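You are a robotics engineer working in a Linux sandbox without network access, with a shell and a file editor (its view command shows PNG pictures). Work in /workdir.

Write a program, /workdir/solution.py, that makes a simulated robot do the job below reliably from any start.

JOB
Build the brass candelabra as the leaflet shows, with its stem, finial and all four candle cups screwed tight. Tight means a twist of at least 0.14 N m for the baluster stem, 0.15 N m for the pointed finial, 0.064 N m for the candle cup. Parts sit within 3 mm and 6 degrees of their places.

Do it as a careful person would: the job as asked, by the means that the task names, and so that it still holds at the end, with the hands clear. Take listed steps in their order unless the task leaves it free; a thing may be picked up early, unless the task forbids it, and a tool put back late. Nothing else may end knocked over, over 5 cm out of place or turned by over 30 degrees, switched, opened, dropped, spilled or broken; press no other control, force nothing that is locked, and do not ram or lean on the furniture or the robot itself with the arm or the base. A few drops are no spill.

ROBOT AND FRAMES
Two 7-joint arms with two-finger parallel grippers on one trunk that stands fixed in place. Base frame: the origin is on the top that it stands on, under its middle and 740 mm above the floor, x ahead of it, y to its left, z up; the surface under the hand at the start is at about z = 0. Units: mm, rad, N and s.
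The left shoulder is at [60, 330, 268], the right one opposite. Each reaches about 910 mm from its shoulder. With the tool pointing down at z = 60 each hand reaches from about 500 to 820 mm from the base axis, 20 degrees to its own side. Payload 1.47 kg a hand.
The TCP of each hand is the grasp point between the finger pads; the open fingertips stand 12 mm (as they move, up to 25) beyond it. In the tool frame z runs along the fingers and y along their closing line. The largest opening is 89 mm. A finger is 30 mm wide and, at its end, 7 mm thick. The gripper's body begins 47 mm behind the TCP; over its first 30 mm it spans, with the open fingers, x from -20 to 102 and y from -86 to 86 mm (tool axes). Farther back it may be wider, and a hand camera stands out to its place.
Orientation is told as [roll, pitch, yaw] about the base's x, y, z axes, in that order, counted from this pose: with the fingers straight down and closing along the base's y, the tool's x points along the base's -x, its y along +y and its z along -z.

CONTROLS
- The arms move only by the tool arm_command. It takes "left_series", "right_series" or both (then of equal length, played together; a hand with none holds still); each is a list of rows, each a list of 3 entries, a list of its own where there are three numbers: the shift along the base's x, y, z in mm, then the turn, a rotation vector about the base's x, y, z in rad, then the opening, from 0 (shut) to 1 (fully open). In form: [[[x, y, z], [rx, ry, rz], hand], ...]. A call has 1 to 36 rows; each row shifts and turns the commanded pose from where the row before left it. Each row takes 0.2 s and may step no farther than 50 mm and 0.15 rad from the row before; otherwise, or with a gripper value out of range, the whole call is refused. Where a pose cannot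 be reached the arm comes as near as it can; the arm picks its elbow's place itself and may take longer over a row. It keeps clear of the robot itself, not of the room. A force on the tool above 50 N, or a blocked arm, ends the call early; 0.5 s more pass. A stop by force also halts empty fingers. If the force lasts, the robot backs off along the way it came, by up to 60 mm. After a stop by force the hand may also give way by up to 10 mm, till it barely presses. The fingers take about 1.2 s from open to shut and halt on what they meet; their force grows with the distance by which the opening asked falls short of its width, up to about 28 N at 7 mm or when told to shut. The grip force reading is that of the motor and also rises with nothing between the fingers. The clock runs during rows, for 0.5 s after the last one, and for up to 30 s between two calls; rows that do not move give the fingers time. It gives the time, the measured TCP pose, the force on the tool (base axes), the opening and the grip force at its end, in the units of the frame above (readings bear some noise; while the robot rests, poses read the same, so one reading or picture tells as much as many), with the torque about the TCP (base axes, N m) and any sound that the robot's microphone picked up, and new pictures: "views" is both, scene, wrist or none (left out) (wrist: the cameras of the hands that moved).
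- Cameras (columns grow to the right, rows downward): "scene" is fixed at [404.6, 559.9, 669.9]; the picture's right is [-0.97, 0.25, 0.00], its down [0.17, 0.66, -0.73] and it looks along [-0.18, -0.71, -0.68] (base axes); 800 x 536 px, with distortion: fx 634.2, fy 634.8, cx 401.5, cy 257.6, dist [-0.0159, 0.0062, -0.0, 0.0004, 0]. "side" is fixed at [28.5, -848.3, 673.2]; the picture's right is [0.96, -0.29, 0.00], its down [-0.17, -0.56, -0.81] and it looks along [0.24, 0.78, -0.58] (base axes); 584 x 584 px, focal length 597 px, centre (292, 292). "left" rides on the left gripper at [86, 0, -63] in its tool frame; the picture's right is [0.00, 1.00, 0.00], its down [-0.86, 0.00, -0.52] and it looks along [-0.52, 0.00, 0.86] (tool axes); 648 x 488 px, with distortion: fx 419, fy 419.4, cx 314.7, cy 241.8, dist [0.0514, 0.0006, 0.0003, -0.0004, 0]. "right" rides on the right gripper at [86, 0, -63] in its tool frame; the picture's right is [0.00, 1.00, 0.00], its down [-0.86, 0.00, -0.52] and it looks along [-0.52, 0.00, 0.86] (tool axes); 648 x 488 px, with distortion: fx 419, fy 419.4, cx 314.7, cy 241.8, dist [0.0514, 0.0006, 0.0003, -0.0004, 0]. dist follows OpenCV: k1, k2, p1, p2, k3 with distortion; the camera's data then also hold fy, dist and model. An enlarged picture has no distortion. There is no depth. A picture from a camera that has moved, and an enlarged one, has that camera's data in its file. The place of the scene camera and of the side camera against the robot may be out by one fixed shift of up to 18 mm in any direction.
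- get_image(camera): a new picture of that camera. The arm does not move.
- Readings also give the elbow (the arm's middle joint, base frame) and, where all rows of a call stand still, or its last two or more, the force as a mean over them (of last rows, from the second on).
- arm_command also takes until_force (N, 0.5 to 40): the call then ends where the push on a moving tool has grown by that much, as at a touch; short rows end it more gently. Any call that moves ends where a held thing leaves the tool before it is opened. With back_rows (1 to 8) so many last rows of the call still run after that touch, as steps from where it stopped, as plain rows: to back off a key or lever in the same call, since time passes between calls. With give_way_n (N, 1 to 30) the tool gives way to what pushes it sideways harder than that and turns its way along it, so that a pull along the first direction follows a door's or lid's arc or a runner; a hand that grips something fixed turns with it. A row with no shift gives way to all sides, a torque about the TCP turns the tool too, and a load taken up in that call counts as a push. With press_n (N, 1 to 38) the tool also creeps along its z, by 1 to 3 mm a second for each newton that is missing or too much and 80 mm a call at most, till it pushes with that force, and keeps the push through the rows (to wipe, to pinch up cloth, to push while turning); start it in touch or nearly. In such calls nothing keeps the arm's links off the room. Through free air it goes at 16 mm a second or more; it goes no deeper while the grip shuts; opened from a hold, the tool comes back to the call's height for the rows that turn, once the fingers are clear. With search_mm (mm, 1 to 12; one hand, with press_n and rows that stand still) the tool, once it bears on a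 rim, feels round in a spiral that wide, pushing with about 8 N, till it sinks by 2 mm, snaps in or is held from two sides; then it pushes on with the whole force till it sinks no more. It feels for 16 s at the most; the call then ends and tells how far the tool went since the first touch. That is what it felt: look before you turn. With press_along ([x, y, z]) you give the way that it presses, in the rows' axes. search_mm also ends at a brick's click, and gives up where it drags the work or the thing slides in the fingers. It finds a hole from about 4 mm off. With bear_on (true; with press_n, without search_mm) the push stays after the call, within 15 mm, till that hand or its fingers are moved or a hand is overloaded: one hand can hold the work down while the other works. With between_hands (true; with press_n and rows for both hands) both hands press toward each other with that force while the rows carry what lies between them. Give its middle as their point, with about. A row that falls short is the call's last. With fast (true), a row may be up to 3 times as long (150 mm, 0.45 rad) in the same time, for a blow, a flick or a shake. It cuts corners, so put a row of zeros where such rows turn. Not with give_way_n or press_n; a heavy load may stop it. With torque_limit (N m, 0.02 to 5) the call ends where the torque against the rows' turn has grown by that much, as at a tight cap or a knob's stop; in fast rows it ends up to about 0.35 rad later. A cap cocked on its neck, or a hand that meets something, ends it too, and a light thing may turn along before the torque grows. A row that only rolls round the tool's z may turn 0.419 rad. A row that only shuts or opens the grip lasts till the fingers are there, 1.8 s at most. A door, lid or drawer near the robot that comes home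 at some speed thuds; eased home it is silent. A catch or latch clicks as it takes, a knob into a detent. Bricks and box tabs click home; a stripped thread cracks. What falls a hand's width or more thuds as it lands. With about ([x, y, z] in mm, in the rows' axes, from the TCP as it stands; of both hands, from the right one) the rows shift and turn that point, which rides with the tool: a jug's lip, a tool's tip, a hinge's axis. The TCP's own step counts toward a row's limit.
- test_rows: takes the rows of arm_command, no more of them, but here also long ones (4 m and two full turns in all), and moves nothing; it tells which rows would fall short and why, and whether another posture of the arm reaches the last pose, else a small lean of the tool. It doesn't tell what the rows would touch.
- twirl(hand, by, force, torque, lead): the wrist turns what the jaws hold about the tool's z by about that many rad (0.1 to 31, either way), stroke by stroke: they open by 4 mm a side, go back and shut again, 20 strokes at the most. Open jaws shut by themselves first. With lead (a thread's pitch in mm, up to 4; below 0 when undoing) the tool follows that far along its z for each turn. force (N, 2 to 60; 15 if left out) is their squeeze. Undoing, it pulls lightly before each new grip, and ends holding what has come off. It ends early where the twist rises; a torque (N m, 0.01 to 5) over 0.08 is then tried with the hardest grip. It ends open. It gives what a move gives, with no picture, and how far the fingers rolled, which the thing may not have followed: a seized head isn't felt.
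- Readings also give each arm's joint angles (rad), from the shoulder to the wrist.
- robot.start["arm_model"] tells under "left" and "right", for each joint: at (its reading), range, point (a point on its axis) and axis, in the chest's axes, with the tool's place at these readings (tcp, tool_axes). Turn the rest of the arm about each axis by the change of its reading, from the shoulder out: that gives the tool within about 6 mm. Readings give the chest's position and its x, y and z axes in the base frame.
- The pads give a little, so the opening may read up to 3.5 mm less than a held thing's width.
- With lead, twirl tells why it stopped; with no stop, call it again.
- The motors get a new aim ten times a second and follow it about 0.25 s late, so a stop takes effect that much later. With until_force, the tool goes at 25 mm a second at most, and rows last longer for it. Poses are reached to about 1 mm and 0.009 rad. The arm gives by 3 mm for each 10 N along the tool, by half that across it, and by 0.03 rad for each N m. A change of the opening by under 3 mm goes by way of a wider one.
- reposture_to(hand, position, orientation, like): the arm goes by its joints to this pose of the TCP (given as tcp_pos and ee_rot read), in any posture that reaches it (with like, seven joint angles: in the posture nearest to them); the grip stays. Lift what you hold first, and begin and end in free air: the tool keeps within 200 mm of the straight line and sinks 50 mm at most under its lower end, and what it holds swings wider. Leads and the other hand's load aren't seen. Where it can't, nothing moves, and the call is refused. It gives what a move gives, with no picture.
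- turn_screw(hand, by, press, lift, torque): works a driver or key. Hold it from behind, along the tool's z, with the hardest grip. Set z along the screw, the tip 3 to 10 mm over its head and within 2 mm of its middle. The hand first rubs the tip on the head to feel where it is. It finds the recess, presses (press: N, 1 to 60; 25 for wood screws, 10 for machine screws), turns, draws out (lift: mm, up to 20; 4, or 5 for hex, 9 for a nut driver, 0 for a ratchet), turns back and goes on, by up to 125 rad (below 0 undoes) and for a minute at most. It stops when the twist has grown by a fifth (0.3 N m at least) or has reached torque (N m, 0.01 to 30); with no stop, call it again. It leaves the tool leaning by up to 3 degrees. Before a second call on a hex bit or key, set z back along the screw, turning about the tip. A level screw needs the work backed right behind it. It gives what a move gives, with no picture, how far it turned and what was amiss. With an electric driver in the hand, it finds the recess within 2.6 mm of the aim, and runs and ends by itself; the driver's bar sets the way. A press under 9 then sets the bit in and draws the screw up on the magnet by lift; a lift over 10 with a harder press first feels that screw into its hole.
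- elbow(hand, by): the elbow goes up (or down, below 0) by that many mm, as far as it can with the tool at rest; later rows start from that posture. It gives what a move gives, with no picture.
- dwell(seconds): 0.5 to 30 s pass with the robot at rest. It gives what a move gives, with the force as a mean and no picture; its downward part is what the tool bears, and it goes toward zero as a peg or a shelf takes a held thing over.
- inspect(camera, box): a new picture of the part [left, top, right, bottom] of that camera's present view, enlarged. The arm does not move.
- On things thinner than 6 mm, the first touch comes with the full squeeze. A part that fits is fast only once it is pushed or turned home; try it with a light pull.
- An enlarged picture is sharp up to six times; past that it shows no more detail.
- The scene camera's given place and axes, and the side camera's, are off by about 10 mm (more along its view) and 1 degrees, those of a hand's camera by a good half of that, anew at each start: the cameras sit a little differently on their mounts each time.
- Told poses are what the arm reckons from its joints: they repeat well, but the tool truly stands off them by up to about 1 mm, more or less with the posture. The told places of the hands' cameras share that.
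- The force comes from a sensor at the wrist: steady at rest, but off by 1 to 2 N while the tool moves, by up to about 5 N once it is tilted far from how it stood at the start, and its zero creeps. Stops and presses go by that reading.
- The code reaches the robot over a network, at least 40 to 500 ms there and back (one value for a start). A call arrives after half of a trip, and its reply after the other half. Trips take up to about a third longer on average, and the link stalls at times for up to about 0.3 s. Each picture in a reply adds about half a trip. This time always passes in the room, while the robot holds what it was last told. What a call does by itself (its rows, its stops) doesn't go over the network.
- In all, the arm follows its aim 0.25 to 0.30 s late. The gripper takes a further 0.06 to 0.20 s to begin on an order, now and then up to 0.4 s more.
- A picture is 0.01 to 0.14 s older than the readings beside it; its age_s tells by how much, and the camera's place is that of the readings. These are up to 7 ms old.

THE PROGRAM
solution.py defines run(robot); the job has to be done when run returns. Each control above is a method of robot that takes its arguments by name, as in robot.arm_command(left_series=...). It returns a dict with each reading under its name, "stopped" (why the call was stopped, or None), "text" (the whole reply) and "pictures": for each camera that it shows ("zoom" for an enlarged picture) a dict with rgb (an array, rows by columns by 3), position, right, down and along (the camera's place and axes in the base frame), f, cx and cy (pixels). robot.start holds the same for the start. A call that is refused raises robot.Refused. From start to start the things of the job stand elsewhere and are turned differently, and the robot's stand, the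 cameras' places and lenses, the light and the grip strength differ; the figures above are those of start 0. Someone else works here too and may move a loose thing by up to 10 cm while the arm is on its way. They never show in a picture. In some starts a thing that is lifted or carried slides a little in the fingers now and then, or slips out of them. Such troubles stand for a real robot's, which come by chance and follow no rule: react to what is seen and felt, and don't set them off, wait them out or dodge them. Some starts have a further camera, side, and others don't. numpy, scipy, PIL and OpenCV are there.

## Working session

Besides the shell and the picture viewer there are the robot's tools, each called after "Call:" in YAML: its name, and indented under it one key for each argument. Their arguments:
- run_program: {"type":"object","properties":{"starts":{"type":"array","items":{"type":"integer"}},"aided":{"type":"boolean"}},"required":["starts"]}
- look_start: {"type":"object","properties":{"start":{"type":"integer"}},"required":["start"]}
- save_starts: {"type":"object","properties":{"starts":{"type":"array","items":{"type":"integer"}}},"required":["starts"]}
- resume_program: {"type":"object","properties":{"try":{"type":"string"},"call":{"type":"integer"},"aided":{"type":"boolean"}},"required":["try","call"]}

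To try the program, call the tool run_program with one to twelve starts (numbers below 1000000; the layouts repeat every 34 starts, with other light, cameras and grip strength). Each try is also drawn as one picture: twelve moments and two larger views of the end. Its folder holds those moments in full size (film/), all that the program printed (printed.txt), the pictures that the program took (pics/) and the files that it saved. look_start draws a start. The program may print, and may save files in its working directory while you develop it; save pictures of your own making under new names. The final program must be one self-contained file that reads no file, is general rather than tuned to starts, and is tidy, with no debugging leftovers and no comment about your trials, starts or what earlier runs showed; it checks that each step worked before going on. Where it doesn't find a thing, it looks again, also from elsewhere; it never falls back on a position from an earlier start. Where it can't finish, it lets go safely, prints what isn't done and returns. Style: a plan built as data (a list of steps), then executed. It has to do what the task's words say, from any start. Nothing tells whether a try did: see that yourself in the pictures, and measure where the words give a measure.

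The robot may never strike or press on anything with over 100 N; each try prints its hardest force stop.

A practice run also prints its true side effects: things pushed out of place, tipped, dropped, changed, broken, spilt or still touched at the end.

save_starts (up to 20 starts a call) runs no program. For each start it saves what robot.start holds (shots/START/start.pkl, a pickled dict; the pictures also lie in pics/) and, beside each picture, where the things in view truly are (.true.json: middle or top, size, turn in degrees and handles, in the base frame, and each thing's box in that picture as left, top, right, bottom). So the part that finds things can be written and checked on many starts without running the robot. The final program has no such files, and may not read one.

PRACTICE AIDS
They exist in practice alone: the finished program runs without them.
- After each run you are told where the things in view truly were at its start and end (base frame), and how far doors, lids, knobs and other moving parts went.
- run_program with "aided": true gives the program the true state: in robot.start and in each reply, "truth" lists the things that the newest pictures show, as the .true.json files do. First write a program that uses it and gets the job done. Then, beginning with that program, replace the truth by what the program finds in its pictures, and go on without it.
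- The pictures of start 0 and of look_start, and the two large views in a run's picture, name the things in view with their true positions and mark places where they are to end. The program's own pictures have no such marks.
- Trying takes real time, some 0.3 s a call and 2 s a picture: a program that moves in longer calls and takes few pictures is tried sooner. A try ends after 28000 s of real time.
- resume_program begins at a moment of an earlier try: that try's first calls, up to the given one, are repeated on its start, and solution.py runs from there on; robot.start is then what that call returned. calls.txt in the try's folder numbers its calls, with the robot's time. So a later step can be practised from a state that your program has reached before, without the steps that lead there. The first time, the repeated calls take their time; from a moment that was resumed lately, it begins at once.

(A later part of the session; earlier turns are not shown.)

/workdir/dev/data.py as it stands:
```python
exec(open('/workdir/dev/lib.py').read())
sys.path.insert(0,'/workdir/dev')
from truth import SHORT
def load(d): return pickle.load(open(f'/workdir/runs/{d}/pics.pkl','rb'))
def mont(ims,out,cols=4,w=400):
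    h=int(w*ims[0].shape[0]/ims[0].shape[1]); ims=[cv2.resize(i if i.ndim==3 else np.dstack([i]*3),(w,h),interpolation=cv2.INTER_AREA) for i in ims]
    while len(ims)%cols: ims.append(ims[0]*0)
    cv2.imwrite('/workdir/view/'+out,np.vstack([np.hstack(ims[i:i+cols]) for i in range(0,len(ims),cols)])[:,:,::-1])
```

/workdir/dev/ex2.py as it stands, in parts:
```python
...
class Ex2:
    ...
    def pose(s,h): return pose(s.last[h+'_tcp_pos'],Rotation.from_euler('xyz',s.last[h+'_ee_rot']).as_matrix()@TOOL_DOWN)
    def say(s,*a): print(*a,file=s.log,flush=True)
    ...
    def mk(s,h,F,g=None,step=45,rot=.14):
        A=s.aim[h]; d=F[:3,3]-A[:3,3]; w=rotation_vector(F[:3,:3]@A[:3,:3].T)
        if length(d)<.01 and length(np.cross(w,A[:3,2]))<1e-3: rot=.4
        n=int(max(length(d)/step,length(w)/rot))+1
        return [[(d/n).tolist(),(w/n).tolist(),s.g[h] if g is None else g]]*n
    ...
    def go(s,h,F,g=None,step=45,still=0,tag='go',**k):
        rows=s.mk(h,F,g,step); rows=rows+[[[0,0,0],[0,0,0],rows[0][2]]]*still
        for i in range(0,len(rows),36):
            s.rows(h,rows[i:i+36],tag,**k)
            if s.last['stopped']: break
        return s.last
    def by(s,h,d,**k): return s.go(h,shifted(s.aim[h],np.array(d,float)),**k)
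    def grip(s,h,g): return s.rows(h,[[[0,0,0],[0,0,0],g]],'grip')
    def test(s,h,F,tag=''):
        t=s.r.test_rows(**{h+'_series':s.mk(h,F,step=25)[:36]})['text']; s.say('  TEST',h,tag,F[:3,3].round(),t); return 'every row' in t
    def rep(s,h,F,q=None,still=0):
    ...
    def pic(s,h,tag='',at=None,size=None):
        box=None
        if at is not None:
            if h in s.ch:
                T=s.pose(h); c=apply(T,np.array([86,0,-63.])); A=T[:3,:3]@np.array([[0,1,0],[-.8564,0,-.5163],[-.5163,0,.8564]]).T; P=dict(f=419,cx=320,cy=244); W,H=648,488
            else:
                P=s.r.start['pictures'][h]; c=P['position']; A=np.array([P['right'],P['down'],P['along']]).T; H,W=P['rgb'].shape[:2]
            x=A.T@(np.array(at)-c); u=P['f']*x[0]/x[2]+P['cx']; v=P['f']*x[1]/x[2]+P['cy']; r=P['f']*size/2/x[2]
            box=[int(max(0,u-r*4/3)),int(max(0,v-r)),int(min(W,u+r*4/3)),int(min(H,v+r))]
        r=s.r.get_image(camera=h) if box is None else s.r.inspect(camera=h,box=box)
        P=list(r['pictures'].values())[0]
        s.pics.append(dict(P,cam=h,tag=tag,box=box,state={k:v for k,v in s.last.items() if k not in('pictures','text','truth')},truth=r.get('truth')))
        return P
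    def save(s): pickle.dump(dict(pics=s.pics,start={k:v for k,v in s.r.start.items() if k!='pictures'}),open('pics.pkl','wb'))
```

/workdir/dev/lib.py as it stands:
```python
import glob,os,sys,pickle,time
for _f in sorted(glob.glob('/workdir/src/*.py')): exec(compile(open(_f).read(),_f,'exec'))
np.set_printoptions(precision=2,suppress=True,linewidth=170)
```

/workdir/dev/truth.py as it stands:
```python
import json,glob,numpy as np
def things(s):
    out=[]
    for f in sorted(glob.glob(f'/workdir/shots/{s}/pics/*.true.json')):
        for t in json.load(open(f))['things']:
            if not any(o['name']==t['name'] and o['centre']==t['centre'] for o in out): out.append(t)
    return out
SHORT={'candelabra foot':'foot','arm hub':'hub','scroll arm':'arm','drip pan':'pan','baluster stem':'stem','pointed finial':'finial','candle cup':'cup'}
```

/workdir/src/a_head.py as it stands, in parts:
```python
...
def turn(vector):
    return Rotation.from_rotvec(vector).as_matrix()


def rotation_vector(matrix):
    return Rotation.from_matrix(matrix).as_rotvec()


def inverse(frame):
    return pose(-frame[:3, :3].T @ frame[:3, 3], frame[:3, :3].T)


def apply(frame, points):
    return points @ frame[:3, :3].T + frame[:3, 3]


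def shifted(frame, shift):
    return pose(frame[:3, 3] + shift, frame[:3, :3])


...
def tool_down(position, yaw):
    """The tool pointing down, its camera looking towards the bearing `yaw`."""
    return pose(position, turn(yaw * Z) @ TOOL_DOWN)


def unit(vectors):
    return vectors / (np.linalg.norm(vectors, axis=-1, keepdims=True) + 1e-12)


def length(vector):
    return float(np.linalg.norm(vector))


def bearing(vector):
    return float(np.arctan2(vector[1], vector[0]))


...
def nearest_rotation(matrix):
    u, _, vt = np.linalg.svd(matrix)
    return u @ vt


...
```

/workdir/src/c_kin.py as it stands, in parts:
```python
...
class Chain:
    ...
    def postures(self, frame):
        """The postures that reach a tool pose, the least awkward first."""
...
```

View /workdir/view/a.png

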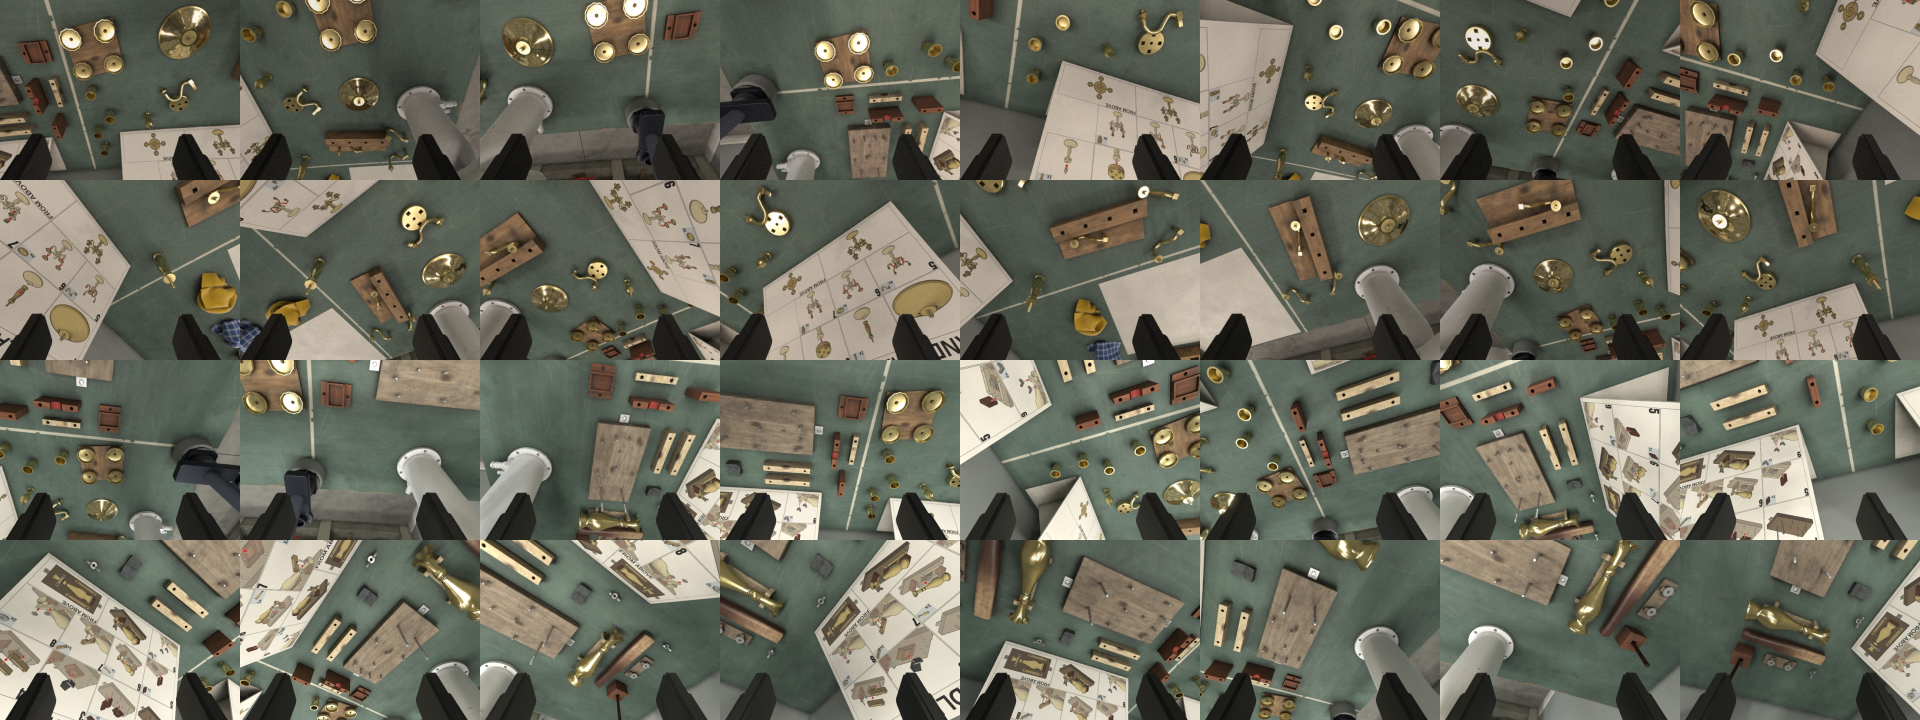

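```bash
cd /workdir; python - <<'E'
exec(open('/workdir/dev/data.py').read())
for d in('009_start10','009_start4'):
  P=load(d)['pics']
  for h in('left','right'):
    O=[]
    for p in [p for p in P if p['cam']==h]:
        s=p['state']; A=np.array([p['right'],p['down'],p['along']]).T; C=np.array([[0,1,0],[-.8564,0,-.5163],[-.5163,0,.8564]]).T
        R=Rotation.from_euler('xyz',s[h+'_ee_rot']).as_matrix()@TOOL_DOWN
        O.append(np.r_[p['position']-s[h+'_tcp_pos']-A@C.T@[86,0,-63],1000*rotation_vector(A@C.T@R.T),1000*(A@C.T)[:2,2]])
    O=np.array(O); print(d,h,O.mean(0),O.std(0))
print(O[:12])
print(P[0]['right'],P[0]['position'],P[0].keys())
E
cat > solution.py <<'E'
exec(open('/workdir/dev/ex2.py').read())
def run(robot):
    e=Ex2(robot); S={'left':1,'right':-1}; L,R='left','right'
    az=lambda h,p:bearing(np.array(p)-e.ch[h].shoulder[:len(p)])
    def down(h,p,rel=np.pi): return tool_down(p,az(h,p)+rel)
    def at(h,a,r,z): return e.ch[h].shoulder*[1,1,0]+[r*np.cos(a),S[h]*r*np.sin(a),z]
    try:
        e.go(L,tool_down([400,250,350],0))
        for a,r,z in((1.0,560,420),(0.0,560,420)):
            if a==0: continue
            e.rep(R,down(R,at(R,a,r,z)))
            for p in((250,-200),(200,-200),(166,-240),(210,-331),(145,-279),(52,-104),(31,-198),(102,24)):
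                for rel in(np.pi,np.pi/2):
                    if e.rep(L,down(L,[*p,300],rel)): e.test(L,down(L,[*p,40],rel)); e.rep(L,down(L,[330,-100,300]))
            e.rep(L,down(L,[330,-100,300])); e.grip(L,.65)
            for p in((166,-240),(210,-331),(145,-279),(159,-319),(135,-245),(31,-198),(52,-104),(102,24)):
                for rel in(np.pi*.5,np.pi,-np.pi*.5):
                    F=down(L,[*p,40],rel); G=down(L,[*p,300],rel); A=e.aim[L]
                    r1=e.mk(L,G,step=150,rot=1); e.aim[L]=G; r2=e.mk(L,F,step=30); e.aim[L]=A
                    e.say('  far',p,round(rel,1),len(r1),len(r2),robot.test_rows(left_series=r1+r2)['text'])
        # near hand, folded
        e.rep(L,down(L,at(L,1.0,560,420)))
        for p in((159,-319),(145,-279),(126,-439),(200,-280)):
            for yaw in(0,np.pi/2):
                F=tool_down([*p,150],az(R,p)+np.pi+yaw); Q=e.ch[R].postures(F); e.say(p,yaw,len(Q))
                e.rep(R,down(R,[350,-330,300]))
                for q in Q[:2]:
                    if e.rep(R,tool_down([*p,280],az(R,p)+np.pi+yaw),q): e.test(R,shifted(F,-110*Z)); break
        e.rep(R,down(R,[350,-330,300]))
        # hands together: right horizontal, left down
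        for cam in(1,-1):
            e.rep(L,down(L,[350,330,420])); e.grip(R,.2); e.grip(L,.5)
            F=pose([380,0,330],np.array([[0,0,cam],[cam,0,0],[0,1,0]]).T*1.)
            e.say(np.linalg.det(F[:3,:3]),e.ch[R].postures(F)[:3])
            if e.rep(R,F):
                for z in(560,500,450,420):
                    if not e.rep(L,tool_down([380,0,z],-np.pi/2-cam*0.)): break
                e.go(L,tool_down([380,0,e.aim[L][2,3]],-np.pi/2))
                e.test(L,tool_down([380,0,365],-np.pi/2)); e.test(L,tool_down([380,0,380],0)); 
                e.go(L,tool_down([380,0,385],-np.pi/2),step=10); e.pic('scene'); e.pic('side') if 'side' in robot.start['pictures'] else 0; e.pic(L)
                for z in(380,375,370,365,360,355): e.test(L,tool_down([380,0,z],-np.pi/2))
                e.go(L,tool_down([380,0,450],-np.pi/2)); e.by(L,[0,250,0])
    finally: e.save()
E
```

```text
009_start10 left [-1.15 -0.51  1.1   0.1  -0.95  0.55  0.65  0.07] [0.17 0.19 0.17 0.94 0.98 0.61 2.12 2.28]
009_start10 right [-0.65 -0.75  0.33 -0.01 -0.69  0.43  0.44 -0.04] [0.18 0.16 0.13 0.95 0.79 0.69 2.57 1.99]
009_start4 left [-1.09 -0.31  1.01  0.57 -0.15 -0.32 -0.    0.57] [0.14 0.17 0.13 0.97 0.79 0.57 2.5  2.08]
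009_start4 right [-0.67 -0.66  0.4   0.74 -0.13 -0.45 -0.09  0.81] [0.17 0.17 0.18 0.88 0.8  0.67 2.17 2.55]
[[-0.83 -0.78  0.12  2.14 -0.6  -1.15 -1.04 -1.05]
 [-0.47 -0.54  0.42  0.13  0.35  0.34 -0.37  0.1 ]
 [-0.8  -0.41  0.62  0.06 -0.09 -0.95 -0.12  2.  ]
 [-0.8  -0.65  0.3  -0.31 -0.65 -0.44 -2.08 -3.58]
 [-0.74 -1.    0.42  2.27 -1.02  0.53  0.98  2.28]
 [-0.44 -0.65  0.18 -0.27  0.14  0.61 -2.06  0.36]
 [-0.65 -0.64  0.23 -0.2   1.18 -1.15  0.44 -1.82]
 [-0.71 -0.54  0.3   0.68 -0.44 -0.32  2.92  1.95]
 [-0.8  -0.64  0.75  0.71 -0.94 -0.54  3.    4.71]
 [-0.53 -1.01  0.5   0.68  0.33  0.16 -4.94  3.52]
 [-0.57 -0.6   0.54  0.23  0.84 -0.9  -2.59  2.64]
 [-0.78 -0.87  0.43  0.36 -1.1  -0.73 -2.15 -1.98]]
[0.1  0.99 0.  ] [142.9 128.6 383.8] dict_keys(['position', 'right', 'down', 'along', 'f', 'cx', 'cy', 'fy', 'dist', 'model', 'age_s', 'rgb', 'cam', 'tag', 'box', 'state', 'truth'])
```

Call:
run_program:
  starts: [10]

```text
start 10: the program ran to its end; ended at 160 s after 130 calls; force stops 0; side effects: none; picture: runs/010_start10/film.png
truly, at the start (base frame, mm): candelabra foot middle [234.0, 281.0, 24.0], turned 161.0 degrees; arm hub middle [427.0, 287.0, 9.0], turned 17.0 degrees; scroll arm middle [117.0, 562.0, 28.0], turned 36.0 degrees; drip pan middle [204.0, 101.0, 21.0], turned -82.0 degrees; scroll arm middle [126.0, 439.0, 28.0], turned -30.0 degrees; drip pan middle [215.0, 21.0, 21.0], turned -82.0 degrees; scroll arm middle [378.0, 278.0, 12.0], turned -59.0 degrees; drip pan middle [283.0, 111.0, 21.0], turned -82.0 degrees; scroll arm middle [285.0, 477.0, 36.0], turned -18.0 degrees; drip pan middle [294.0, 32.0, 21.0], turned -82.0 degrees; baluster stem middle [462.0, 548.0, 68.0], turned 24.0 degrees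; pointed finial middle [471.0, 197.0, 34.0], turned 40.0 degrees; candle cup middle [447.0, 82.0, 21.0], turned 179.0 degrees; candle cup middle [358.0, 43.0, 21.0], turned 175.0 degrees; candle cup middle [509.0, 37.0, 21.0], turned -152.0 degrees; candle cup middle [594.0, 47.0, 21.0], turned 87.0 degrees
truly, at the end (base frame, mm): candelabra foot middle [234.0, 281.0, 24.0], turned 161.0 degrees; arm hub middle [427.0, 287.0, 9.0], turned 17.0 degrees; scroll arm middle [117.0, 562.0, 28.0], turned 36.0 degrees; drip pan middle [204.0, 101.0, 21.0], turned -82.0 degrees; scroll arm middle [126.0, 439.0, 28.0], turned -30.0 degrees; drip pan middle [215.0, 21.0, 21.0], turned -82.0 degrees; scroll arm middle [378.0, 278.0, 12.0], turned -59.0 degrees; drip pan middle [283.0, 111.0, 21.0], turned -82.0 degrees; scroll arm middle [285.0, 477.0, 36.0], turned -18.0 degrees; drip pan middle [294.0, 32.0, 21.0], turned -82.0 degrees; baluster stem middle [462.0, 548.0, 68.0], turned 24.0 degrees; pointed finial middle [471.0, 197.0, 34.0], turned 40.0 degrees; candle cup middle [447.0, 82.0, 21.0], turned 179.0 degrees; candle cup middle [358.0, 43.0, 21.0], turned 175.0 degrees; candle cup middle [509.0, 37.0, 21.0], turned -152.0 degrees; candle cup middle [594.0, 47.0, 21.0], turned 87.0 degrees
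```

```bash
cd /workdir; sed -E 's/ r=.*q=/ q=/' runs/010_start10/log.txt | grep -v "p=\[3[23][09]\.., -\(99\|100\)" | cut -c1-260
```

```text
[1] l go t=1.9 p=[399.5, 249.5, 350.2] q=[-0.965, -0.752, 0.792, 2.079, 0.508, 1.632, 2.852] []
[4] r rep [-1.    0.42  0.    0.92 -0.    1.8   0.  ] t=5.4 p=[362.1, -802.2, 420.3] q=[-0.976, 0.429, -0.04, 0.909, 0.016, 1.805, -0.01] []
[8] l rep [ 1.23  0.3   0.    1.46 -0.    1.39  0.  ] t=9.5 p=[249.9, -200.4, 300.5] q=[1.196, 0.304, 0.038, 1.445, -0.014, 1.398, 0.01] []
  TEST left  [ 250. -200.   40.] every row is in reach
[13] l rep [ 1.23  0.3   0.    1.46 -0.    1.39 -1.57] t=15.1 p=[250.3, -200.3, 299.9] q=[1.18, 0.297, 0.058, 1.457, -0.017, 1.386, -1.559] []
  TEST left  [ 250. -200.   40.] left hand would fall short: row 3, 4, 5, 6, 7, 8, 9, 10, 11 (row 3: the arm would meet the other arm; short by 6.0 mm and 0.0 rad; another posture of the arm reaches the last pose)
[18] l rep [ 1.31  0.24  0.    1.53 -0.    1.37  0.  ] t=19.9 p=[201.3, -199.8, 300.4] q=[1.262, 0.241, 0.058, 1.534, -0.017, 1.365, 0.01] []
  TEST left  [ 200. -200.   40.] left hand would fall short: row 4, 5, 6, 7, 8, 9, 10, 11 (row 4: the arm would meet the other arm; short by 22.0 mm and 0.0 rad; another posture of the arm reaches the last pose)
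[23] l rep [ 1.31  0.24  0.    1.53 -0.    1.37 -1.57] t=24.8 p=[199.4, -200.2, 300.6] q=[1.222, 0.246, 0.11, 1.525, -0.03, 1.375, -1.552] []
  TEST left  [ 200. -200.   40.] left hand would fall short: row 4, 5, 6, 7, 8, 9, 10, 11 (row 4: the arm would meet the other arm; short by 16.0 mm and 0.0 rad; another posture of the arm reaches the last pose)
REFUSED left [ 166. -240.  300.] [ 1.39  0.36  0.    1.36 -0.    1.41  0.  ] it found no way there; nothing moved
REFUSED left [ 166. -240.  300.] [ 1.39  0.36  0.    1.36 -0.    1.42 -1.57] it found no way there; nothing moved
no ik left [ 210. -331.  300.]
no ik left [ 210. -331.  300.]
REFUSED left [ 145. -279.  300.] [ 1.43  0.52  0.    1.13 -0.    1.49  0.  ] it found no way there; nothing moved
REFUSED left [ 145. -279.  300.] [ 1.43  0.52  0.    1.13 -0.    1.49 -1.57] it found no way there; nothing moved
[31] l rep [ 1.59 -0.15  0.    2.   -0.    1.29  0.  ] t=30.6 p=[52.8, -103.9, 300.5] q=[1.529, -0.154, 0.054, 2.0, 0.005, 1.293, -0.009] []
  TEST left  [  52. -104.   40.] every row is in reach
[34] l rep [ 1.01  0.1   0.    1.72 -0.    1.33  0.  ] t=33.2 p=[328.8, -101.0, 300.4] q=[0.972, 0.094, 0.042, 1.723, -0.003, 1.321, 0.009] []
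[37] l rep [ 1.59 -0.15  0.    2.   -0.    1.29 -1.57] t=36.7 p=[52.3, -104.3, 299.9] q=[1.557, -0.155, 0.03, 2.002, 0.003, 1.29, -1.576] []
  TEST left  [  52. -104.   40.] every row is in reach
[41] l rep [ 1.63  0.17  0.    1.63 -0.    1.34  0.  ] t=40.9 p=[212.5, -139.0, 309.9] q=[1.098, 0.073, 0.206, 1.717, -0.098, 1.384, 0.009] ['stops so far: 1', 'stopped (left hand): the arm was blocked (arm near the other arm); the commanded pose is now the me
  TEST left  [  31. -198.   40.] every row is in reach
[45] l rep [ 1.63  0.17  0.    1.63 -0.    1.34 -1.57] t=45.0 p=[31.0, -198.2, 300.1] q=[1.637, 0.171, -0.012, 1.627, 0.002, 1.344, -1.571] ['stops so far: 1']
  TEST left  [  31. -198.   40.] left hand would fall short: row 3, 4, 5, 6, 7, 8, 9, 10, 11 (row 3: the arm would meet the other arm; short by 13.0 mm and 0.0 rad; no clear posture reaches the last pose from here; it does with the tool turned by [-0.262, 0.01
[50] l rep [ 1.43 -0.59  0.    2.36 -0.    1.36  0.  ] t=49.5 p=[101.7, 24.3, 300.4] q=[1.388, -0.592, 0.038, 2.368, 0.019, 1.36, -0.021] ['stops so far: 1']
  TEST left  [102.  24.  40.] left hand would fall short: row 11 (row 11: the arm would meet the robot's body; short by 19.0 mm and 0.0 rad; no clear posture reaches the last pose from here; it does with the tool turned by [-0.419, 0.314, 0.0] rad about the ba
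[52] l rep [ 1.01  0.1   0.    1.72 -0.    1.33  0.  ] t=51.3 p=[331.1, -100.2, 299.8] q=[1.052, 0.105, -0.045, 1.707, 0.005, 1.335, -0.005] ['stops so far: 1']
[55] l rep [ 1.43 -0.59  0.    2.36 -0.    1.36 -1.57] t=54.0 p=[101.6, 24.3, 300.2] q=[1.435, -0.588, 0.003, 2.365, -0.002, 1.363, -1.571] ['stops so far: 1']
  TEST left  [102.  24.  40.] left hand would fall short: row 9, 10, 11 (row 9: the arm would meet the robot's body; short by 16.0 mm and 0.0 rad; no clear posture reaches the last pose from here; it does with the tool turned by [-0.209, 0.157, 0.0] rad about 
  far (166, -240) 1.6 2 9 left hand would fall short: row 2, 3, 4, 5, 6, 7, 8, 9, 10, 11 (row 2: the arm would meet the other arm; short by 86.0 mm and 0.768 rad; no clear posture reaches the last pose from here; it does with the tool turned by [-0.262, -0.052
  far (166, -240) 3.1 2 9 left hand would fall short: row 2, 3, 4, 5, 6, 7, 8, 9, 10, 11 (row 2: the arm would meet the other arm; short by 37.0 mm and 0.07 rad; no clear posture reaches the last pose from here; it does with the tool turned by [-0.262, -0.052,
  far (166, -240) -1.6 2 9 left hand would fall short: row 2, 3, 4, 5, 6, 7, 8, 9, 10, 11 (row 2: the arm would meet the other arm; short by 42.0 mm and 0.244 rad; no clear posture reaches the last pose from here; it does with the tool turned by [-0.262, -0.05
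  far (210, -331) 1.6 2 9 left hand would fall short: row 2, 3, 4, 5, 6, 7, 8, 9, 10, 11 (row 2: the arm would meet the other arm; short by 110.0 mm and 0.803 rad; no clear posture reaches the last pose from here; it does with the tool turned by [-0.436, 0.279
  far (210, -331) 3.1 2 9 left hand would fall short: row 2, 3, 4, 5, 6, 7, 8, 9, 10, 11 (row 2: the arm would meet the other arm; short by 88.0 mm and 0.105 rad; no clear posture reaches the last pose from here; it does with the tool turned by [-0.227, 0.14, 
  far (210, -331) -1.6 2 9 left hand would fall short: row 2, 3, 4, 5, 6, 7, 8, 9, 10, 11 (row 2: the arm would meet the other arm; short by 63.0 mm and 0.297 rad; no clear posture reaches the last pose from here; it does with the tool turned by [-0.227, 0.14,
  far (145, -279) 1.6 2 9 left hand would fall short: row 2, 3, 4, 5, 6, 7, 8, 9, 10, 11 (row 2: the arm would meet the other arm; short by 127.0 mm and 0.977 rad; no clear posture reaches the last pose from here)
  far (145, -279) 3.1 2 9 left hand would fall short: row 2, 3, 4, 5, 6, 7, 8, 9, 10, 11 (row 2: the arm would meet the other arm; short by 82.0 mm and 0.14 rad; no clear posture reaches the last pose from here)
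  far (145, -279) -1.6 2 9 left hand would fall short: row 2, 3, 4, 5, 6, 7, 8, 9, 10, 11 (row 2: the arm would meet the other arm; short by 91.0 mm and 0.401 rad; no clear posture reaches the last pose from here)
  far (159, -319) 1.6 2 9 left hand would fall short: row 2, 3, 4, 5, 6, 7, 8, 9, 10, 11 (row 2: the arm would meet the other arm; short by 140.0 mm and 0.995 rad; no clear posture reaches the last pose from here)
  far (159, -319) 3.1 2 9 left hand would fall short: row 2, 3, 4, 5, 6, 7, 8, 9, 10, 11 (row 2: the arm would meet the other arm; short by 111.0 mm and 0.175 rad; no clear posture reaches the last pose from here)
  far (159, -319) -1.6 2 9 left hand would fall short: row 2, 3, 4, 5, 6, 7, 8, 9, 10, 11 (row 2: the arm would meet the other arm; short by 107.0 mm and 0.454 rad; no clear posture reaches the last pose from here; it does with the tool turned by [-0.419, 0.31
  far (135, -245) 1.6 3 9 left hand would fall short: row 2, 3, 4, 5, 6, 7, 8, 9, 10, 11, 12 (row 2: the arm would meet the other arm; short by 29.0 mm and 0.244 rad; no clear posture reaches the last pose from here)
  far (135, -245) 3.1 2 9 left hand would fall short: row 2, 3, 4, 5, 6, 7, 8, 9, 10, 11 (row 2: the arm would meet the other arm; short by 62.0 mm and 0.105 rad; no clear posture reaches the last pose from here; it does with the tool turned by [-0.262, -0.035
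  far (135, -245) -1.6 2 9 left hand would fall short: row 2, 3, 4, 5, 6, 7, 8, 9, 10, 11 (row 2: the arm would meet the other arm; short by 76.0 mm and 0.349 rad; no clear posture reaches the last pose from here)
  far (31, -198) 1.6 3 9 left hand would fall short: row 6, 7, 8, 9, 10, 11, 12 (row 6: the arm would meet the other arm; short by 23.0 mm and 0.0 rad; no clear posture reaches the last pose from here; it does with the tool turned by [-0.262, 0.017, 0.0] rad a
  far (31, -198) 3.1 3 9 left hand would fall short: row 2, 3, 4, 5, 6, 7, 8, 9, 10, 11, 12 (row 2: the arm would meet the other arm; short by 22.0 mm and 0.035 rad; no clear posture reaches the last pose from here; it does with the tool turned by [-0.384, -0.
  far (31, -198) -1.6 3 9 left hand would fall short: row 6, 7, 8, 9, 10, 11, 12 (row 6: the arm would meet the other arm; short by 23.0 mm and 0.0 rad; no clear posture reaches the last pose from here; it does with the tool turned by [-0.192, -0.175, 0.0] rad
  far (52, -104) 1.6 3 9 every row is in reach
  far (52, -104) 3.1 2 9 every row is in reach
  far (52, -104) -1.6 2 9 every row is in reach
  far (102, 24) 1.6 2 9 left hand would fall short: row 9, 10, 11 (row 9: the arm would meet the robot's body; short by 6.0 mm and 0.0 rad; no clear posture reaches the last pose from here; it does with the tool turned by [-0.209, 0.157, 0.0] rad about the bas
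  far (102, 24) 3.1 2 9 left hand would fall short: row 11 (row 11: the arm would meet the robot's body; short by 5.0 mm and 0.0 rad; no clear posture reaches the last pose from here; it does with the tool turned by [-0.262, -0.035, 0.0] rad about the base axe
  far (102, 24) -1.6 2 9 every row is in reach
[82] l rep [-1.    0.42  0.    0.92 -0.    1.8   0.  ] t=66.0 p=[362.4, 801.4, 420.2] q=[-0.995, 0.428, -0.007, 0.911, 0.002, 1.806, -0.002] ['stops so far: 1']
(159, -319) 0 2
[85] r rep [ 0.   -0.65  0.    2.41 -0.    1.39  0.  ] t=68.6 p=[349.8, -330.0, 299.7] q=[-0.002, -0.661, 0.002, 2.414, 0.0, 1.384, -0.005] ['stops so far: 1']
REFUSED right [ 159. -319.  280.] [-0.96 -0.95  0.5   2.93 -2.7  -1.14  2.18] it found no way there; nothing moved
[88] r rep [ 1.19 -0.95 -0.5   2.93  2.7  -1.14 -2.18] t=73.2 p=[158.9, -319.0, 279.8] q=[1.225, -0.99, -0.353, 2.583, 2.85, -1.518, -2.21] ['stops so far: 1']
  TEST right  [ 159. -319.   40.] right hand would fall short: row 2, 3, 4, 5, 6, 7, 8, 9, 10 (row 2: the arm would meet the robot's body; short by 6.0 mm and 0.0 rad; no clear posture reaches the last pose from here; it does with the tool turned by [-0.401, 0
(159, -319) 1.5707963267948966 2
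[93] r rep [ 0.   -0.65  0.    2.41 -0.    1.39  0.  ] t=77.5 p=[350.1, -330.2, 299.4] q=[-0.003, -0.656, 0.003, 2.41, 0.0, 1.386, -0.002] ['stops so far: 1']
REFUSED right [ 159. -319.  280.] [-0.96 -0.95  0.5   2.93 -2.7  -1.14  0.61] it found no way there; nothing moved
REFUSED right [ 159. -319.  280.] [ 1.19 -0.95 -0.5   2.93  2.7  -1.14  2.54] it found no way there; nothing moved
(145, -279) 0 2
[94] r rep [ 0.   -0.65  0.    2.41 -0.    1.39  0.  ] t=78.8 p=[350.3, -329.8, 299.6] q=[-0.003, -0.656, 0.003, 2.409, 0.0, 1.388, -0.002] ['stops so far: 1']
REFUSED right [ 145. -279.  280.] [-0.54 -0.96  0.5   2.93 -2.7  -1.14  2.17] it found no way there; nothing moved
[98] r rep [ 1.62 -0.96 -0.5   2.93  2.7  -1.14 -2.17] t=83.2 p=[144.6, -278.8, 279.8] q=[1.639, -0.983, -0.344, 2.585, 2.854, -1.515, -2.217] ['stops so far: 1']
  TEST right  [ 145. -279.   40.] right hand would fall short: row 2, 3, 4, 5, 6, 7, 8, 9, 10 (row 2: the arm would meet the robot's body; short by 6.0 mm and 0.0 rad; no clear posture reaches the last pose from here; it does with the tool turned by [-0.506, 0
(145, -279) 1.5707963267948966 2
[102] r rep [ 0.   -0.65  0.    2.41 -0.    1.39  0.  ] t=88.0 p=[349.7, -330.0, 299.9] q=[0.005, -0.656, -0.003, 2.409, -0.003, 1.389, 0.005] ['stops so far: 1']
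REFUSED right [ 145. -279.  280.] [-0.54 -0.96  0.5   2.93 -2.7  -1.14  0.6 ] it found no way there; nothing moved
REFUSED right [ 145. -279.  280.] [ 1.62 -0.96 -0.5   2.93  2.7  -1.14  2.54] it found no way there; nothing moved
(126, -439) 0 2
[104] r rep [ 0.   -0.65  0.    2.41 -0.    1.39  0.  ] t=89.3 p=[349.8, -329.8, 300.1] q=[0.005, -0.656, -0.002, 2.409, -0.003, 1.389, 0.003] ['stops so far: 1']
REFUSED right [ 126. -439.  280.] [-1.9  -0.73  0.5   2.83 -2.75 -1.01  2.44] it found no way there; nothing moved
[108] r rep [-0.15 -0.73 -0.5   2.83  2.75 -1.01 -2.44] t=95.2 p=[125.5, -438.8, 279.5] q=[-0.073, -0.848, -0.393, 2.519, 2.848, -1.438, -2.417] ['stops so far: 1']
  TEST right  [ 126. -439.   40.] right hand would fall short: row 4, 5, 6, 7, 8, 9, 10 (row 4: the arm would meet the robot's body; short by 9.0 mm and 0.0 rad; another posture of the arm reaches the last pose)
(126, -439) 1.5707963267948966 2
[113] r rep [ 0.   -0.65  0.    2.41 -0.    1.39  0.  ] t=99.7 p=[349.3, -330.0, 299.9] q=[-0.002, -0.658, -0.002, 2.409, 0.003, 1.391, -0.002] ['stops so far: 1']
REFUSED right [ 126. -439.  280.] [-1.9  -0.73  0.5   2.83 -2.75 -1.01  0.87] it found no way there; nothing moved
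REFUSED right [ 126. -439.  280.] [-0.15 -0.73 -0.5   2.83  2.75 -1.01  2.27] it found no way there; nothing moved
(200, -280) 0 4
[114] r rep [ 0.   -0.65  0.    2.41 -0.    1.39  0.  ] t=101.0 p=[349.5, -329.8, 300.0] q=[-0.002, -0.656, -0.002, 2.409, 0.003, 1.391, -0.002] ['stops so far: 1']
[119] r rep [-0.43 -0.6   0.5   2.76 -2.8  -0.95  2.59] t=107.1 p=[200.2, -280.0, 280.5] q=[-0.503, -0.735, 0.407, 2.459, -2.866, -1.384, 2.552] ['stops so far: 1']
  TEST right  [ 200. -280.   40.] every row is in reach
(200, -280) 1.5707963267948966 4
[124] r rep [ 0.   -0.65  0.    2.41 -0.    1.39  0.  ] t=112.7 p=[349.9, -329.5, 299.8] q=[0.002, -0.656, 0.002, 2.409, -0.003, 1.388, 0.002] ['stops so far: 1']
REFUSED right [ 200. -280.  280.] [-0.43 -0.6   0.5   2.76 -2.8  -0.95  1.02] it found no way there; nothing moved
[129] r rep [ 1.12 -0.6  -0.5   2.76  2.8  -0.95  2.13] t=117.1 p=[199.7, -280.6, 279.9] q=[1.059, -0.702, -0.358, 2.454, 2.911, -1.365, 2.059] ['stops so far: 1']
  TEST right  [ 200. -280.   40.] right hand would fall short: row 2, 3, 4, 5, 6, 7, 8, 9, 10 (row 2: the arm would meet the robot's body; short by 17.0 mm and 0.0 rad; no clear posture reaches the last pose from here; it does with the tool turned by [-0.087, 
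[133] r rep [ 0.   -0.65  0.    2.41 -0.    1.39  0.  ] t=122.1 p=[349.8, -330.6, 300.3] q=[-0.007, -0.654, 0.005, 2.407, 0.0, 1.391, 0.0] ['stops so far: 1']
[135] l rep [-0.   -0.57  0.    2.01 -0.    1.71  0.  ] t=124.4 p=[349.7, 329.3, 419.6] q=[0.002, -0.576, 0.002, 2.009, 0.0, 1.707, 0.003] ['stops so far: 1']
[136] r grip t=126.3 p=[349.8, -330.3, 300.3] q=[-0.007, -0.654, 0.005, 2.407, 0.0, 1.389, 0.0] ['stops so far: 1']
[137] l grip t=127.4 p=[350.1, 329.8, 419.7] q=[0.0, -0.574, 0.0, 2.007, 0.0, 1.707, 0.003] ['stops so far: 1']
1.0 [[ 0.3  -0.25  0.    2.59  1.78  1.35 -2.36]
 [-0.25  0.34  0.5   2.37 -1.43 -1.32  0.43]
 [ 0.84 -0.29 -0.5   2.58  1.73  1.22 -2.38]]
[139] r rep [ 0.3  -0.25  0.    2.59  1.78  1.35 -2.36] t=131.0 p=[380.1, 0.1, 330.1] q=[0.297, -0.253, 0.005, 2.587, 1.787, 1.353, -2.354] ['stops so far: 1']
no ik left [380.   0. 560.]
[143] l go t=134.1 p=[379.7, -0.9, 420.6] q=[-0.169, -0.023, 0.955, 1.501, 0.017, 1.653, 2.361] ['stops so far: 1']
  TEST left  [380.   0. 365.] every row is in reach
  TEST left  [380.   0. 380.] every row is in reach
[144] l go t=135.9 p=[380.4, 0.5, 384.4] q=[-0.175, -0.08, 0.927, 1.644, 0.061, 1.545, 2.32] ['stops so far: 1']
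  TEST left  [380.   0. 380.] every row is in reach
  TEST left  [380.   0. 375.] every row is in reach
  TEST left  [380.   0. 370.] every row is in reach
  TEST left  [380.   0. 365.] every row is in reach
  TEST left  [380.   0. 360.] every row is in reach
  TEST left  [380.   0. 355.] every row is in reach
[149] l go t=138.8 p=[380.4, -0.2, 450.4] q=[-0.129, 0.045, 0.967, 1.365, -0.038, 1.749, 2.402] ['stops so far: 1']
[151] l go t=140.8 p=[379.7, 250.9, 450.1] q=[-0.298, -0.454, 0.361, 1.794, 0.159, 1.773, 1.634] ['stops so far: 1']
[153] l rep [-0.   -0.57  0.    2.01 -0.    1.71  0.  ] t=143.5 p=[350.3, 329.6, 419.8] q=[0.017, -0.574, -0.01, 2.005, -0.005, 1.707, 0.01] ['stops so far: 1']
[154] r grip t=144.4 p=[380.0, -0.0, 330.3] q=[0.297, -0.253, 0.005, 2.588, 1.787, 1.353, -2.354] ['stops so far: 1']
[155] l grip t=145.3 p=[350.4, 329.4, 420.0] q=[0.016, -0.572, -0.009, 2.005, -0.005, 1.707, 0.012] ['stops so far: 1']
1.0 [[ 0.3  -0.25  0.    2.59  1.78  1.35  0.78]
 [-0.25  0.34  0.5   2.37 -1.43 -1.32 -2.71]
 [ 0.84 -0.29 -0.5   2.58  1.73  1.22  0.76]]
[159] r rep [ 0.3  -0.25  0.    2.59  1.78  1.35  0.78] t=149.8 p=[380.1, 0.2, 330.0] q=[0.356, -0.251, -0.049, 2.587, 1.782, 1.34, 0.775] ['stops so far: 1']
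no ik left [380.   0. 560.]
[161] l go t=153.0 p=[379.8, -0.3, 419.9] q=[-0.145, -0.026, 0.93, 1.504, 0.019, 1.649, 2.356] ['stops so far: 1']
  TEST left  [380.   0. 365.] every row is in reach
  TEST left  [380.   0. 380.] every row is in reach
[164] l go t=154.8 p=[380.4, -0.1, 384.8] q=[-0.15, -0.077, 0.906, 1.644, 0.059, 1.543, 2.32] ['stops so far: 1']
  TEST left  [380.   0. 380.] every row is in reach
  TEST left  [380.   0. 375.] every row is in reach
  TEST left  [380.   0. 370.] every row is in reach
  TEST left  [380.   0. 365.] every row is in reach
  TEST left  [380.   0. 360.] every row is in reach
  TEST left  [380.   0. 355.] every row is in reach
[169] l go t=157.6 p=[380.1, 0.4, 450.0] q=[-0.11, 0.038, 0.941, 1.37, -0.031, 1.744, 2.395] ['stops so far: 1']
[171] l go t=159.7 p=[380.1, 250.8, 449.9] q=[-0.319, -0.459, 0.374, 1.796, 0.168, 1.772, 1.623] ['stops so far: 1']
```

```bash
cd /workdir; cat > src/d_view.py <<'E'

# ---------------------------------------------------------------- pictures

CAMERA_ON_TOOL = pose((86, 0, -63), nearest_rotation(np.array([[0, 1, 0], [-0.8564, 0, -0.5163], [-0.5163, 0, 0.8564]]).T))


class Lens:
    """What is learnt about a hand camera: how it really sits on its mount, and its colour cast."""

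    def __init__(self):
        self.mount = np.eye(4)
        self.offsets = []
        self.table_tint = np.zeros(2)

    def remount(self, error):
        self.mount = pose(error[:3], turn(np.array(error[3:]) / 1000))


class View:
    """An undistorted picture, with the pose of the tool that took it."""

    def __init__(self, picture, lens, tcp):
        self.lens = lens
        self.focal = np.array([picture["f"], picture.get("fy", picture["f"])])
        self.centre = np.array([picture["cx"], picture["cy"]])
        self.rgb = np.ascontiguousarray(picture["rgb"])
        if "dist" in picture:
            matrix = np.r_[np.c_[np.diag(self.focal), self.centre], [Z]]
            self.rgb = cv2.undistort(self.rgb, matrix, np.array(picture["dist"], float))
        self.size = np.array(self.rgb.shape[1::-1])
        axes = nearest_rotation(np.array([picture["right"], picture["down"], picture["along"]]).T)
        tool = pose(picture["position"], axes) @ inverse(CAMERA_ON_TOOL)
        lens.offsets.append(tcp - tool[:3, 3])
        self.tool = shifted(tool, np.mean(lens.offsets, 0))

    @property
    def camera(self):
        return self.tool @ CAMERA_ON_TOOL @ self.lens.mount

    def project(self, points):
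        local = apply(inverse(self.camera).astype(points.dtype), points)
        return (local[..., :2] / np.maximum(local[..., 2:], 1) * self.focal + self.centre).astype(np.float32)

    def rays(self, pixels):
        return np.c_[(pixels - self.centre) / self.focal, np.ones(len(pixels))]

    def pixels_per_mm(self, point):
        return self.focal[0] / length(point - self.camera[:3, 3])


def calibrate(lens, views):
    """Finds how the camera sits on the tool from marks that several views share."""
    sift, matcher = cv2.SIFT_create(1000, contrastThreshold=0.008, enable_precise_upscale=True), cv2.BFMatcher()
    features = []
    for view in views:
        grey = np.uint8(255 * np.sqrt(cv2.cvtColor(view.rgb, cv2.COLOR_RGB2GRAY) / 255))
        spots, descriptors = sift.detectAndCompute(grey, None)
        features.append((view.rays(cv2.KeyPoint_convert(spots)), descriptors))
    owners, rays = [], []
    for i, j in itertools.combinations(range(len(views)), 2):
        for best, second in matcher.knnMatch(features[i][1], features[j][1], k=2):
            if best.distance < 0.75 * second.distance:
                owners.append((i, j))
                rays.append((features[i][0][best.queryIdx], features[j][0][best.trainIdx]))
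    owners, rays = np.array(owners), np.array(rays)

    def sight_lines(error):
        lens.remount(error)
        cameras = np.array([view.camera for view in views])[owners]
        return cameras[..., :3, 3], unit((cameras[..., :3, :3] @ rays[..., None])[..., 0])

    def crossing(error):
        """How far each pair of sight lines miss each other, and the height where they pass."""
        origins, lines = sight_lines(error)
        base, normal = origins[:, 1] - origins[:, 0], np.cross(lines[:, 0], lines[:, 1])
        reach = (np.cross(base, lines[:, 1]) * normal).sum(1) / (normal ** 2).sum(1)
        return (base * unit(normal)).sum(1), origins[:, 0, 2] + reach * lines[:, 0, 2]

    def spread_on_table(error):
        origins, lines = sight_lines(error)
        spots = origins[..., :2] - lines[..., :2] * origins[..., 2:] / lines[..., 2:]
        return (spots[:, 0] - spots[:, 1]).ravel()

    error = np.zeros(6)
    miss, height = crossing(error)
    keep = (np.abs(miss) < 25) & (height > -40) & (height < 250)
    owners, rays = owners[keep], rays[keep]
    for scale in (5, 1):
        error = least_squares(lambda e: np.r_[crossing(e)[0], 0.1 * e], error, loss="cauchy", f_scale=scale).x
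    miss, height = crossing(error)
    levels = np.arange(-14, 14, 0.5)
    votes = ndimage.gaussian_filter1d(np.histogram(height[np.abs(miss) < 1.5], levels)[0] * 1.0, 2)
    table = levels[np.argmax(votes >= np.maximum(0.4 * votes.max(), np.roll(votes, -1)))]
    keep = (np.abs(miss) < 2) & (np.abs(height - table) < 3)
    owners, rays = owners[keep], rays[keep]
    error[:3] += table * CAMERA_ON_TOOL[2, :3]
    error = least_squares(lambda e: np.r_[spread_on_table(e), 0.05 * e], error, loss="cauchy", f_scale=0.7).x
    lens.remount(error)
    return error, keep.sum(), len(keep), table, np.median(np.abs(spread_on_table(error)))

E
cat >> dev/data.py <<'E'
def views(D):
    lens={h:Lens() for h in('left','right')}; V=[]
    for p in D['pics']:
        if p['cam'] not in lens: continue
        v=View(p,lens[p['cam']],np.array(p['state'][p['cam']+'_tcp_pos'])); v.tag=p['tag']; v.cam=p['cam']; v.truth=p['truth']; V.append(v)
    return lens,V
RUNS=[f'009_start{s}' for s in(0,1,4,7,10,17,25,33)]
E
python - <<'E'
exec(open('/workdir/dev/data.py').read())
for d in RUNS:
    lens,V=views(load(d))
    for h in lens:
        t=time.time(); W=[v for v in V if v.cam==h and v.tag=='survey']
        a=calibrate(lens[h],W[:8]); b=calibrate(lens[h],W[8:]); c=calibrate(lens[h],W)
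        print(d,h,c[0],c[1:3],np.round(c[3:],2),'| halves',a[0]-b[0],a[1],b[1],round(time.time()-t,1))
E
```

```text
009_start0 left [ 1.35  0.28  0.28  8.71 10.38 -2.9 ] (np.int64(589), 2253) [-14.     0.37] | halves [-0.56  1.25 -0.66  1.89  1.53 -0.17] 88 260 5.0
009_start0 right [-5.46  1.46  8.3  -0.84  5.11  7.2 ] (np.int64(256), 1708) [8.   0.31] | halves [-0.2   0.91  0.13  2.65  0.33  0.54] 43 121 5.2
009_start1 left [ 3.1   1.37  0.1   4.44 -2.54 -2.91] (np.int64(348), 2118) [1.   0.52] | halves [ 1.    1.23 -1.58  0.97 -2.84  2.49] 88 148 5.0
009_start1 right [ 1.83  3.32  6.34 -0.97 -6.56  1.05] (np.int64(330), 2278) [3.5  0.44] | halves [ 0.11  1.49 -0.72  2.54 -1.24  1.98] 55 155 5.3
009_start4 left [ 1.84 -7.88 10.58  7.07  7.61 -1.59] (np.int64(85), 2399) [13.    0.38] | halves [-0.52  0.83  0.44  2.03  1.13 -0.22] 40 158 4.7
009_start4 right [ 2.84  6.15 -3.79  7.51 -2.57 -3.45] (np.int64(271), 1976) [11.5   0.41] | halves [-0.97 -1.03  1.72 -0.17  1.88  0.31] 49 92 5.4
009_start7 left [-0.93  3.86 -2.41 -0.84 -5.51 -2.92] (np.int64(372), 1972) [-6.    0.52] | halves [ 1.55  3.5  -2.25  5.92 -3.07 -0.88] 66 147 5.3
009_start7 right [  3.88  -0.76 -11.42   0.78  -0.23  -2.9 ] (np.int64(364), 2195) [-14.     0.33] | halves [-0.61 -9.54 15.05 -0.81  1.32 -0.43] 94 186 5.7
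009_start10 left [ 3.74  2.67  0.93 -1.32  1.42  0.5 ] (np.int64(1), 2160) [-11.5   0. ] | halves [-1.09 -0.74  1.86 -0.12  1.96  0.61] 44 57 6.0
009_start10 right [ -2.44 -18.4   17.84   5.16  17.28  -2.15] (np.int64(529), 3117) [5.   0.26] | halves [  0.33  13.93 -21.83   2.04  -0.73   0.42] 87 172 5.9
009_start17 left [-0.58  2.13 -0.27  2.61  9.41 -2.5 ] (np.int64(325), 1971) [-6.    0.37] | halves [-0.53 -0.22 -0.94 -0.95  0.65  1.74] 51 153 5.5
009_start17 right [ 0.  0.  0. -0.  0.  0.] (np.int64(0), 2325) [-14.  nan] | halves [-4.81  3.94 -5.85 -8.85 -6.33 -7.02] 53 0 5.8
009_start25 left [-11.48  -0.48   4.21   8.03   0.08  -0.15] (np.int64(445), 2537) [-3.5   0.43] | halves [-12.39   0.51   4.12   9.85   2.41   0.71] 80 0 5.5
009_start25 right [0. 0. 0. 0. 0. 0.] (np.int64(0), 2047) [-14.  nan] | halves [-3.04 11.19 -9.43 13.49  5.16  6.04] 3 98 5.3
009_start33 left [ 0.65 -0.09  6.09 12.03  1.85 -1.78] (np.int64(387), 2215) [10.    0.46] | halves [ 0.43  0.74 -1.41  0.26 -0.54 -0.26] 91 153 5.4
009_start33 right [-1.    3.11 -9.1  -1.48  2.68  6.33] (np.int64(257), 1872) [-4.    0.38] | halves [-0.53  0.26  0.17  0.97  1.03  0.14] 34 141 5.5
numpy/_core/fromnumeric.py:3860: RuntimeWarning: Mean of empty slice.
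  return _methods._mean(a, axis=axis, dtype=dtype,
numpy/_core/_methods.py:144: RuntimeWarning: invalid value encountered in scalar divide
  ret = ret.dtype.type(ret / rcount)
```

```bash
cd /workdir; python - <<'E'
exec(open('/workdir/dev/data.py').read())
ims=[]
for d,tags in(('009_start17',('scroll','pan','cup','finial')),('009_start4',('scroll','pan','stem','foot')),('009_start0',('scroll','hub','cup','stem')),('009_start33',('scroll','cup','finial','hub'))):
    P=load(d)['pics']
    for t in tags:
        c=[p for p in P if t in p['tag']]
        ims.append(c[1]['rgb'] if c else P[0]['rgb'])
mont(ims,'a.png',4,480)
E
```

```text
(no output)
```

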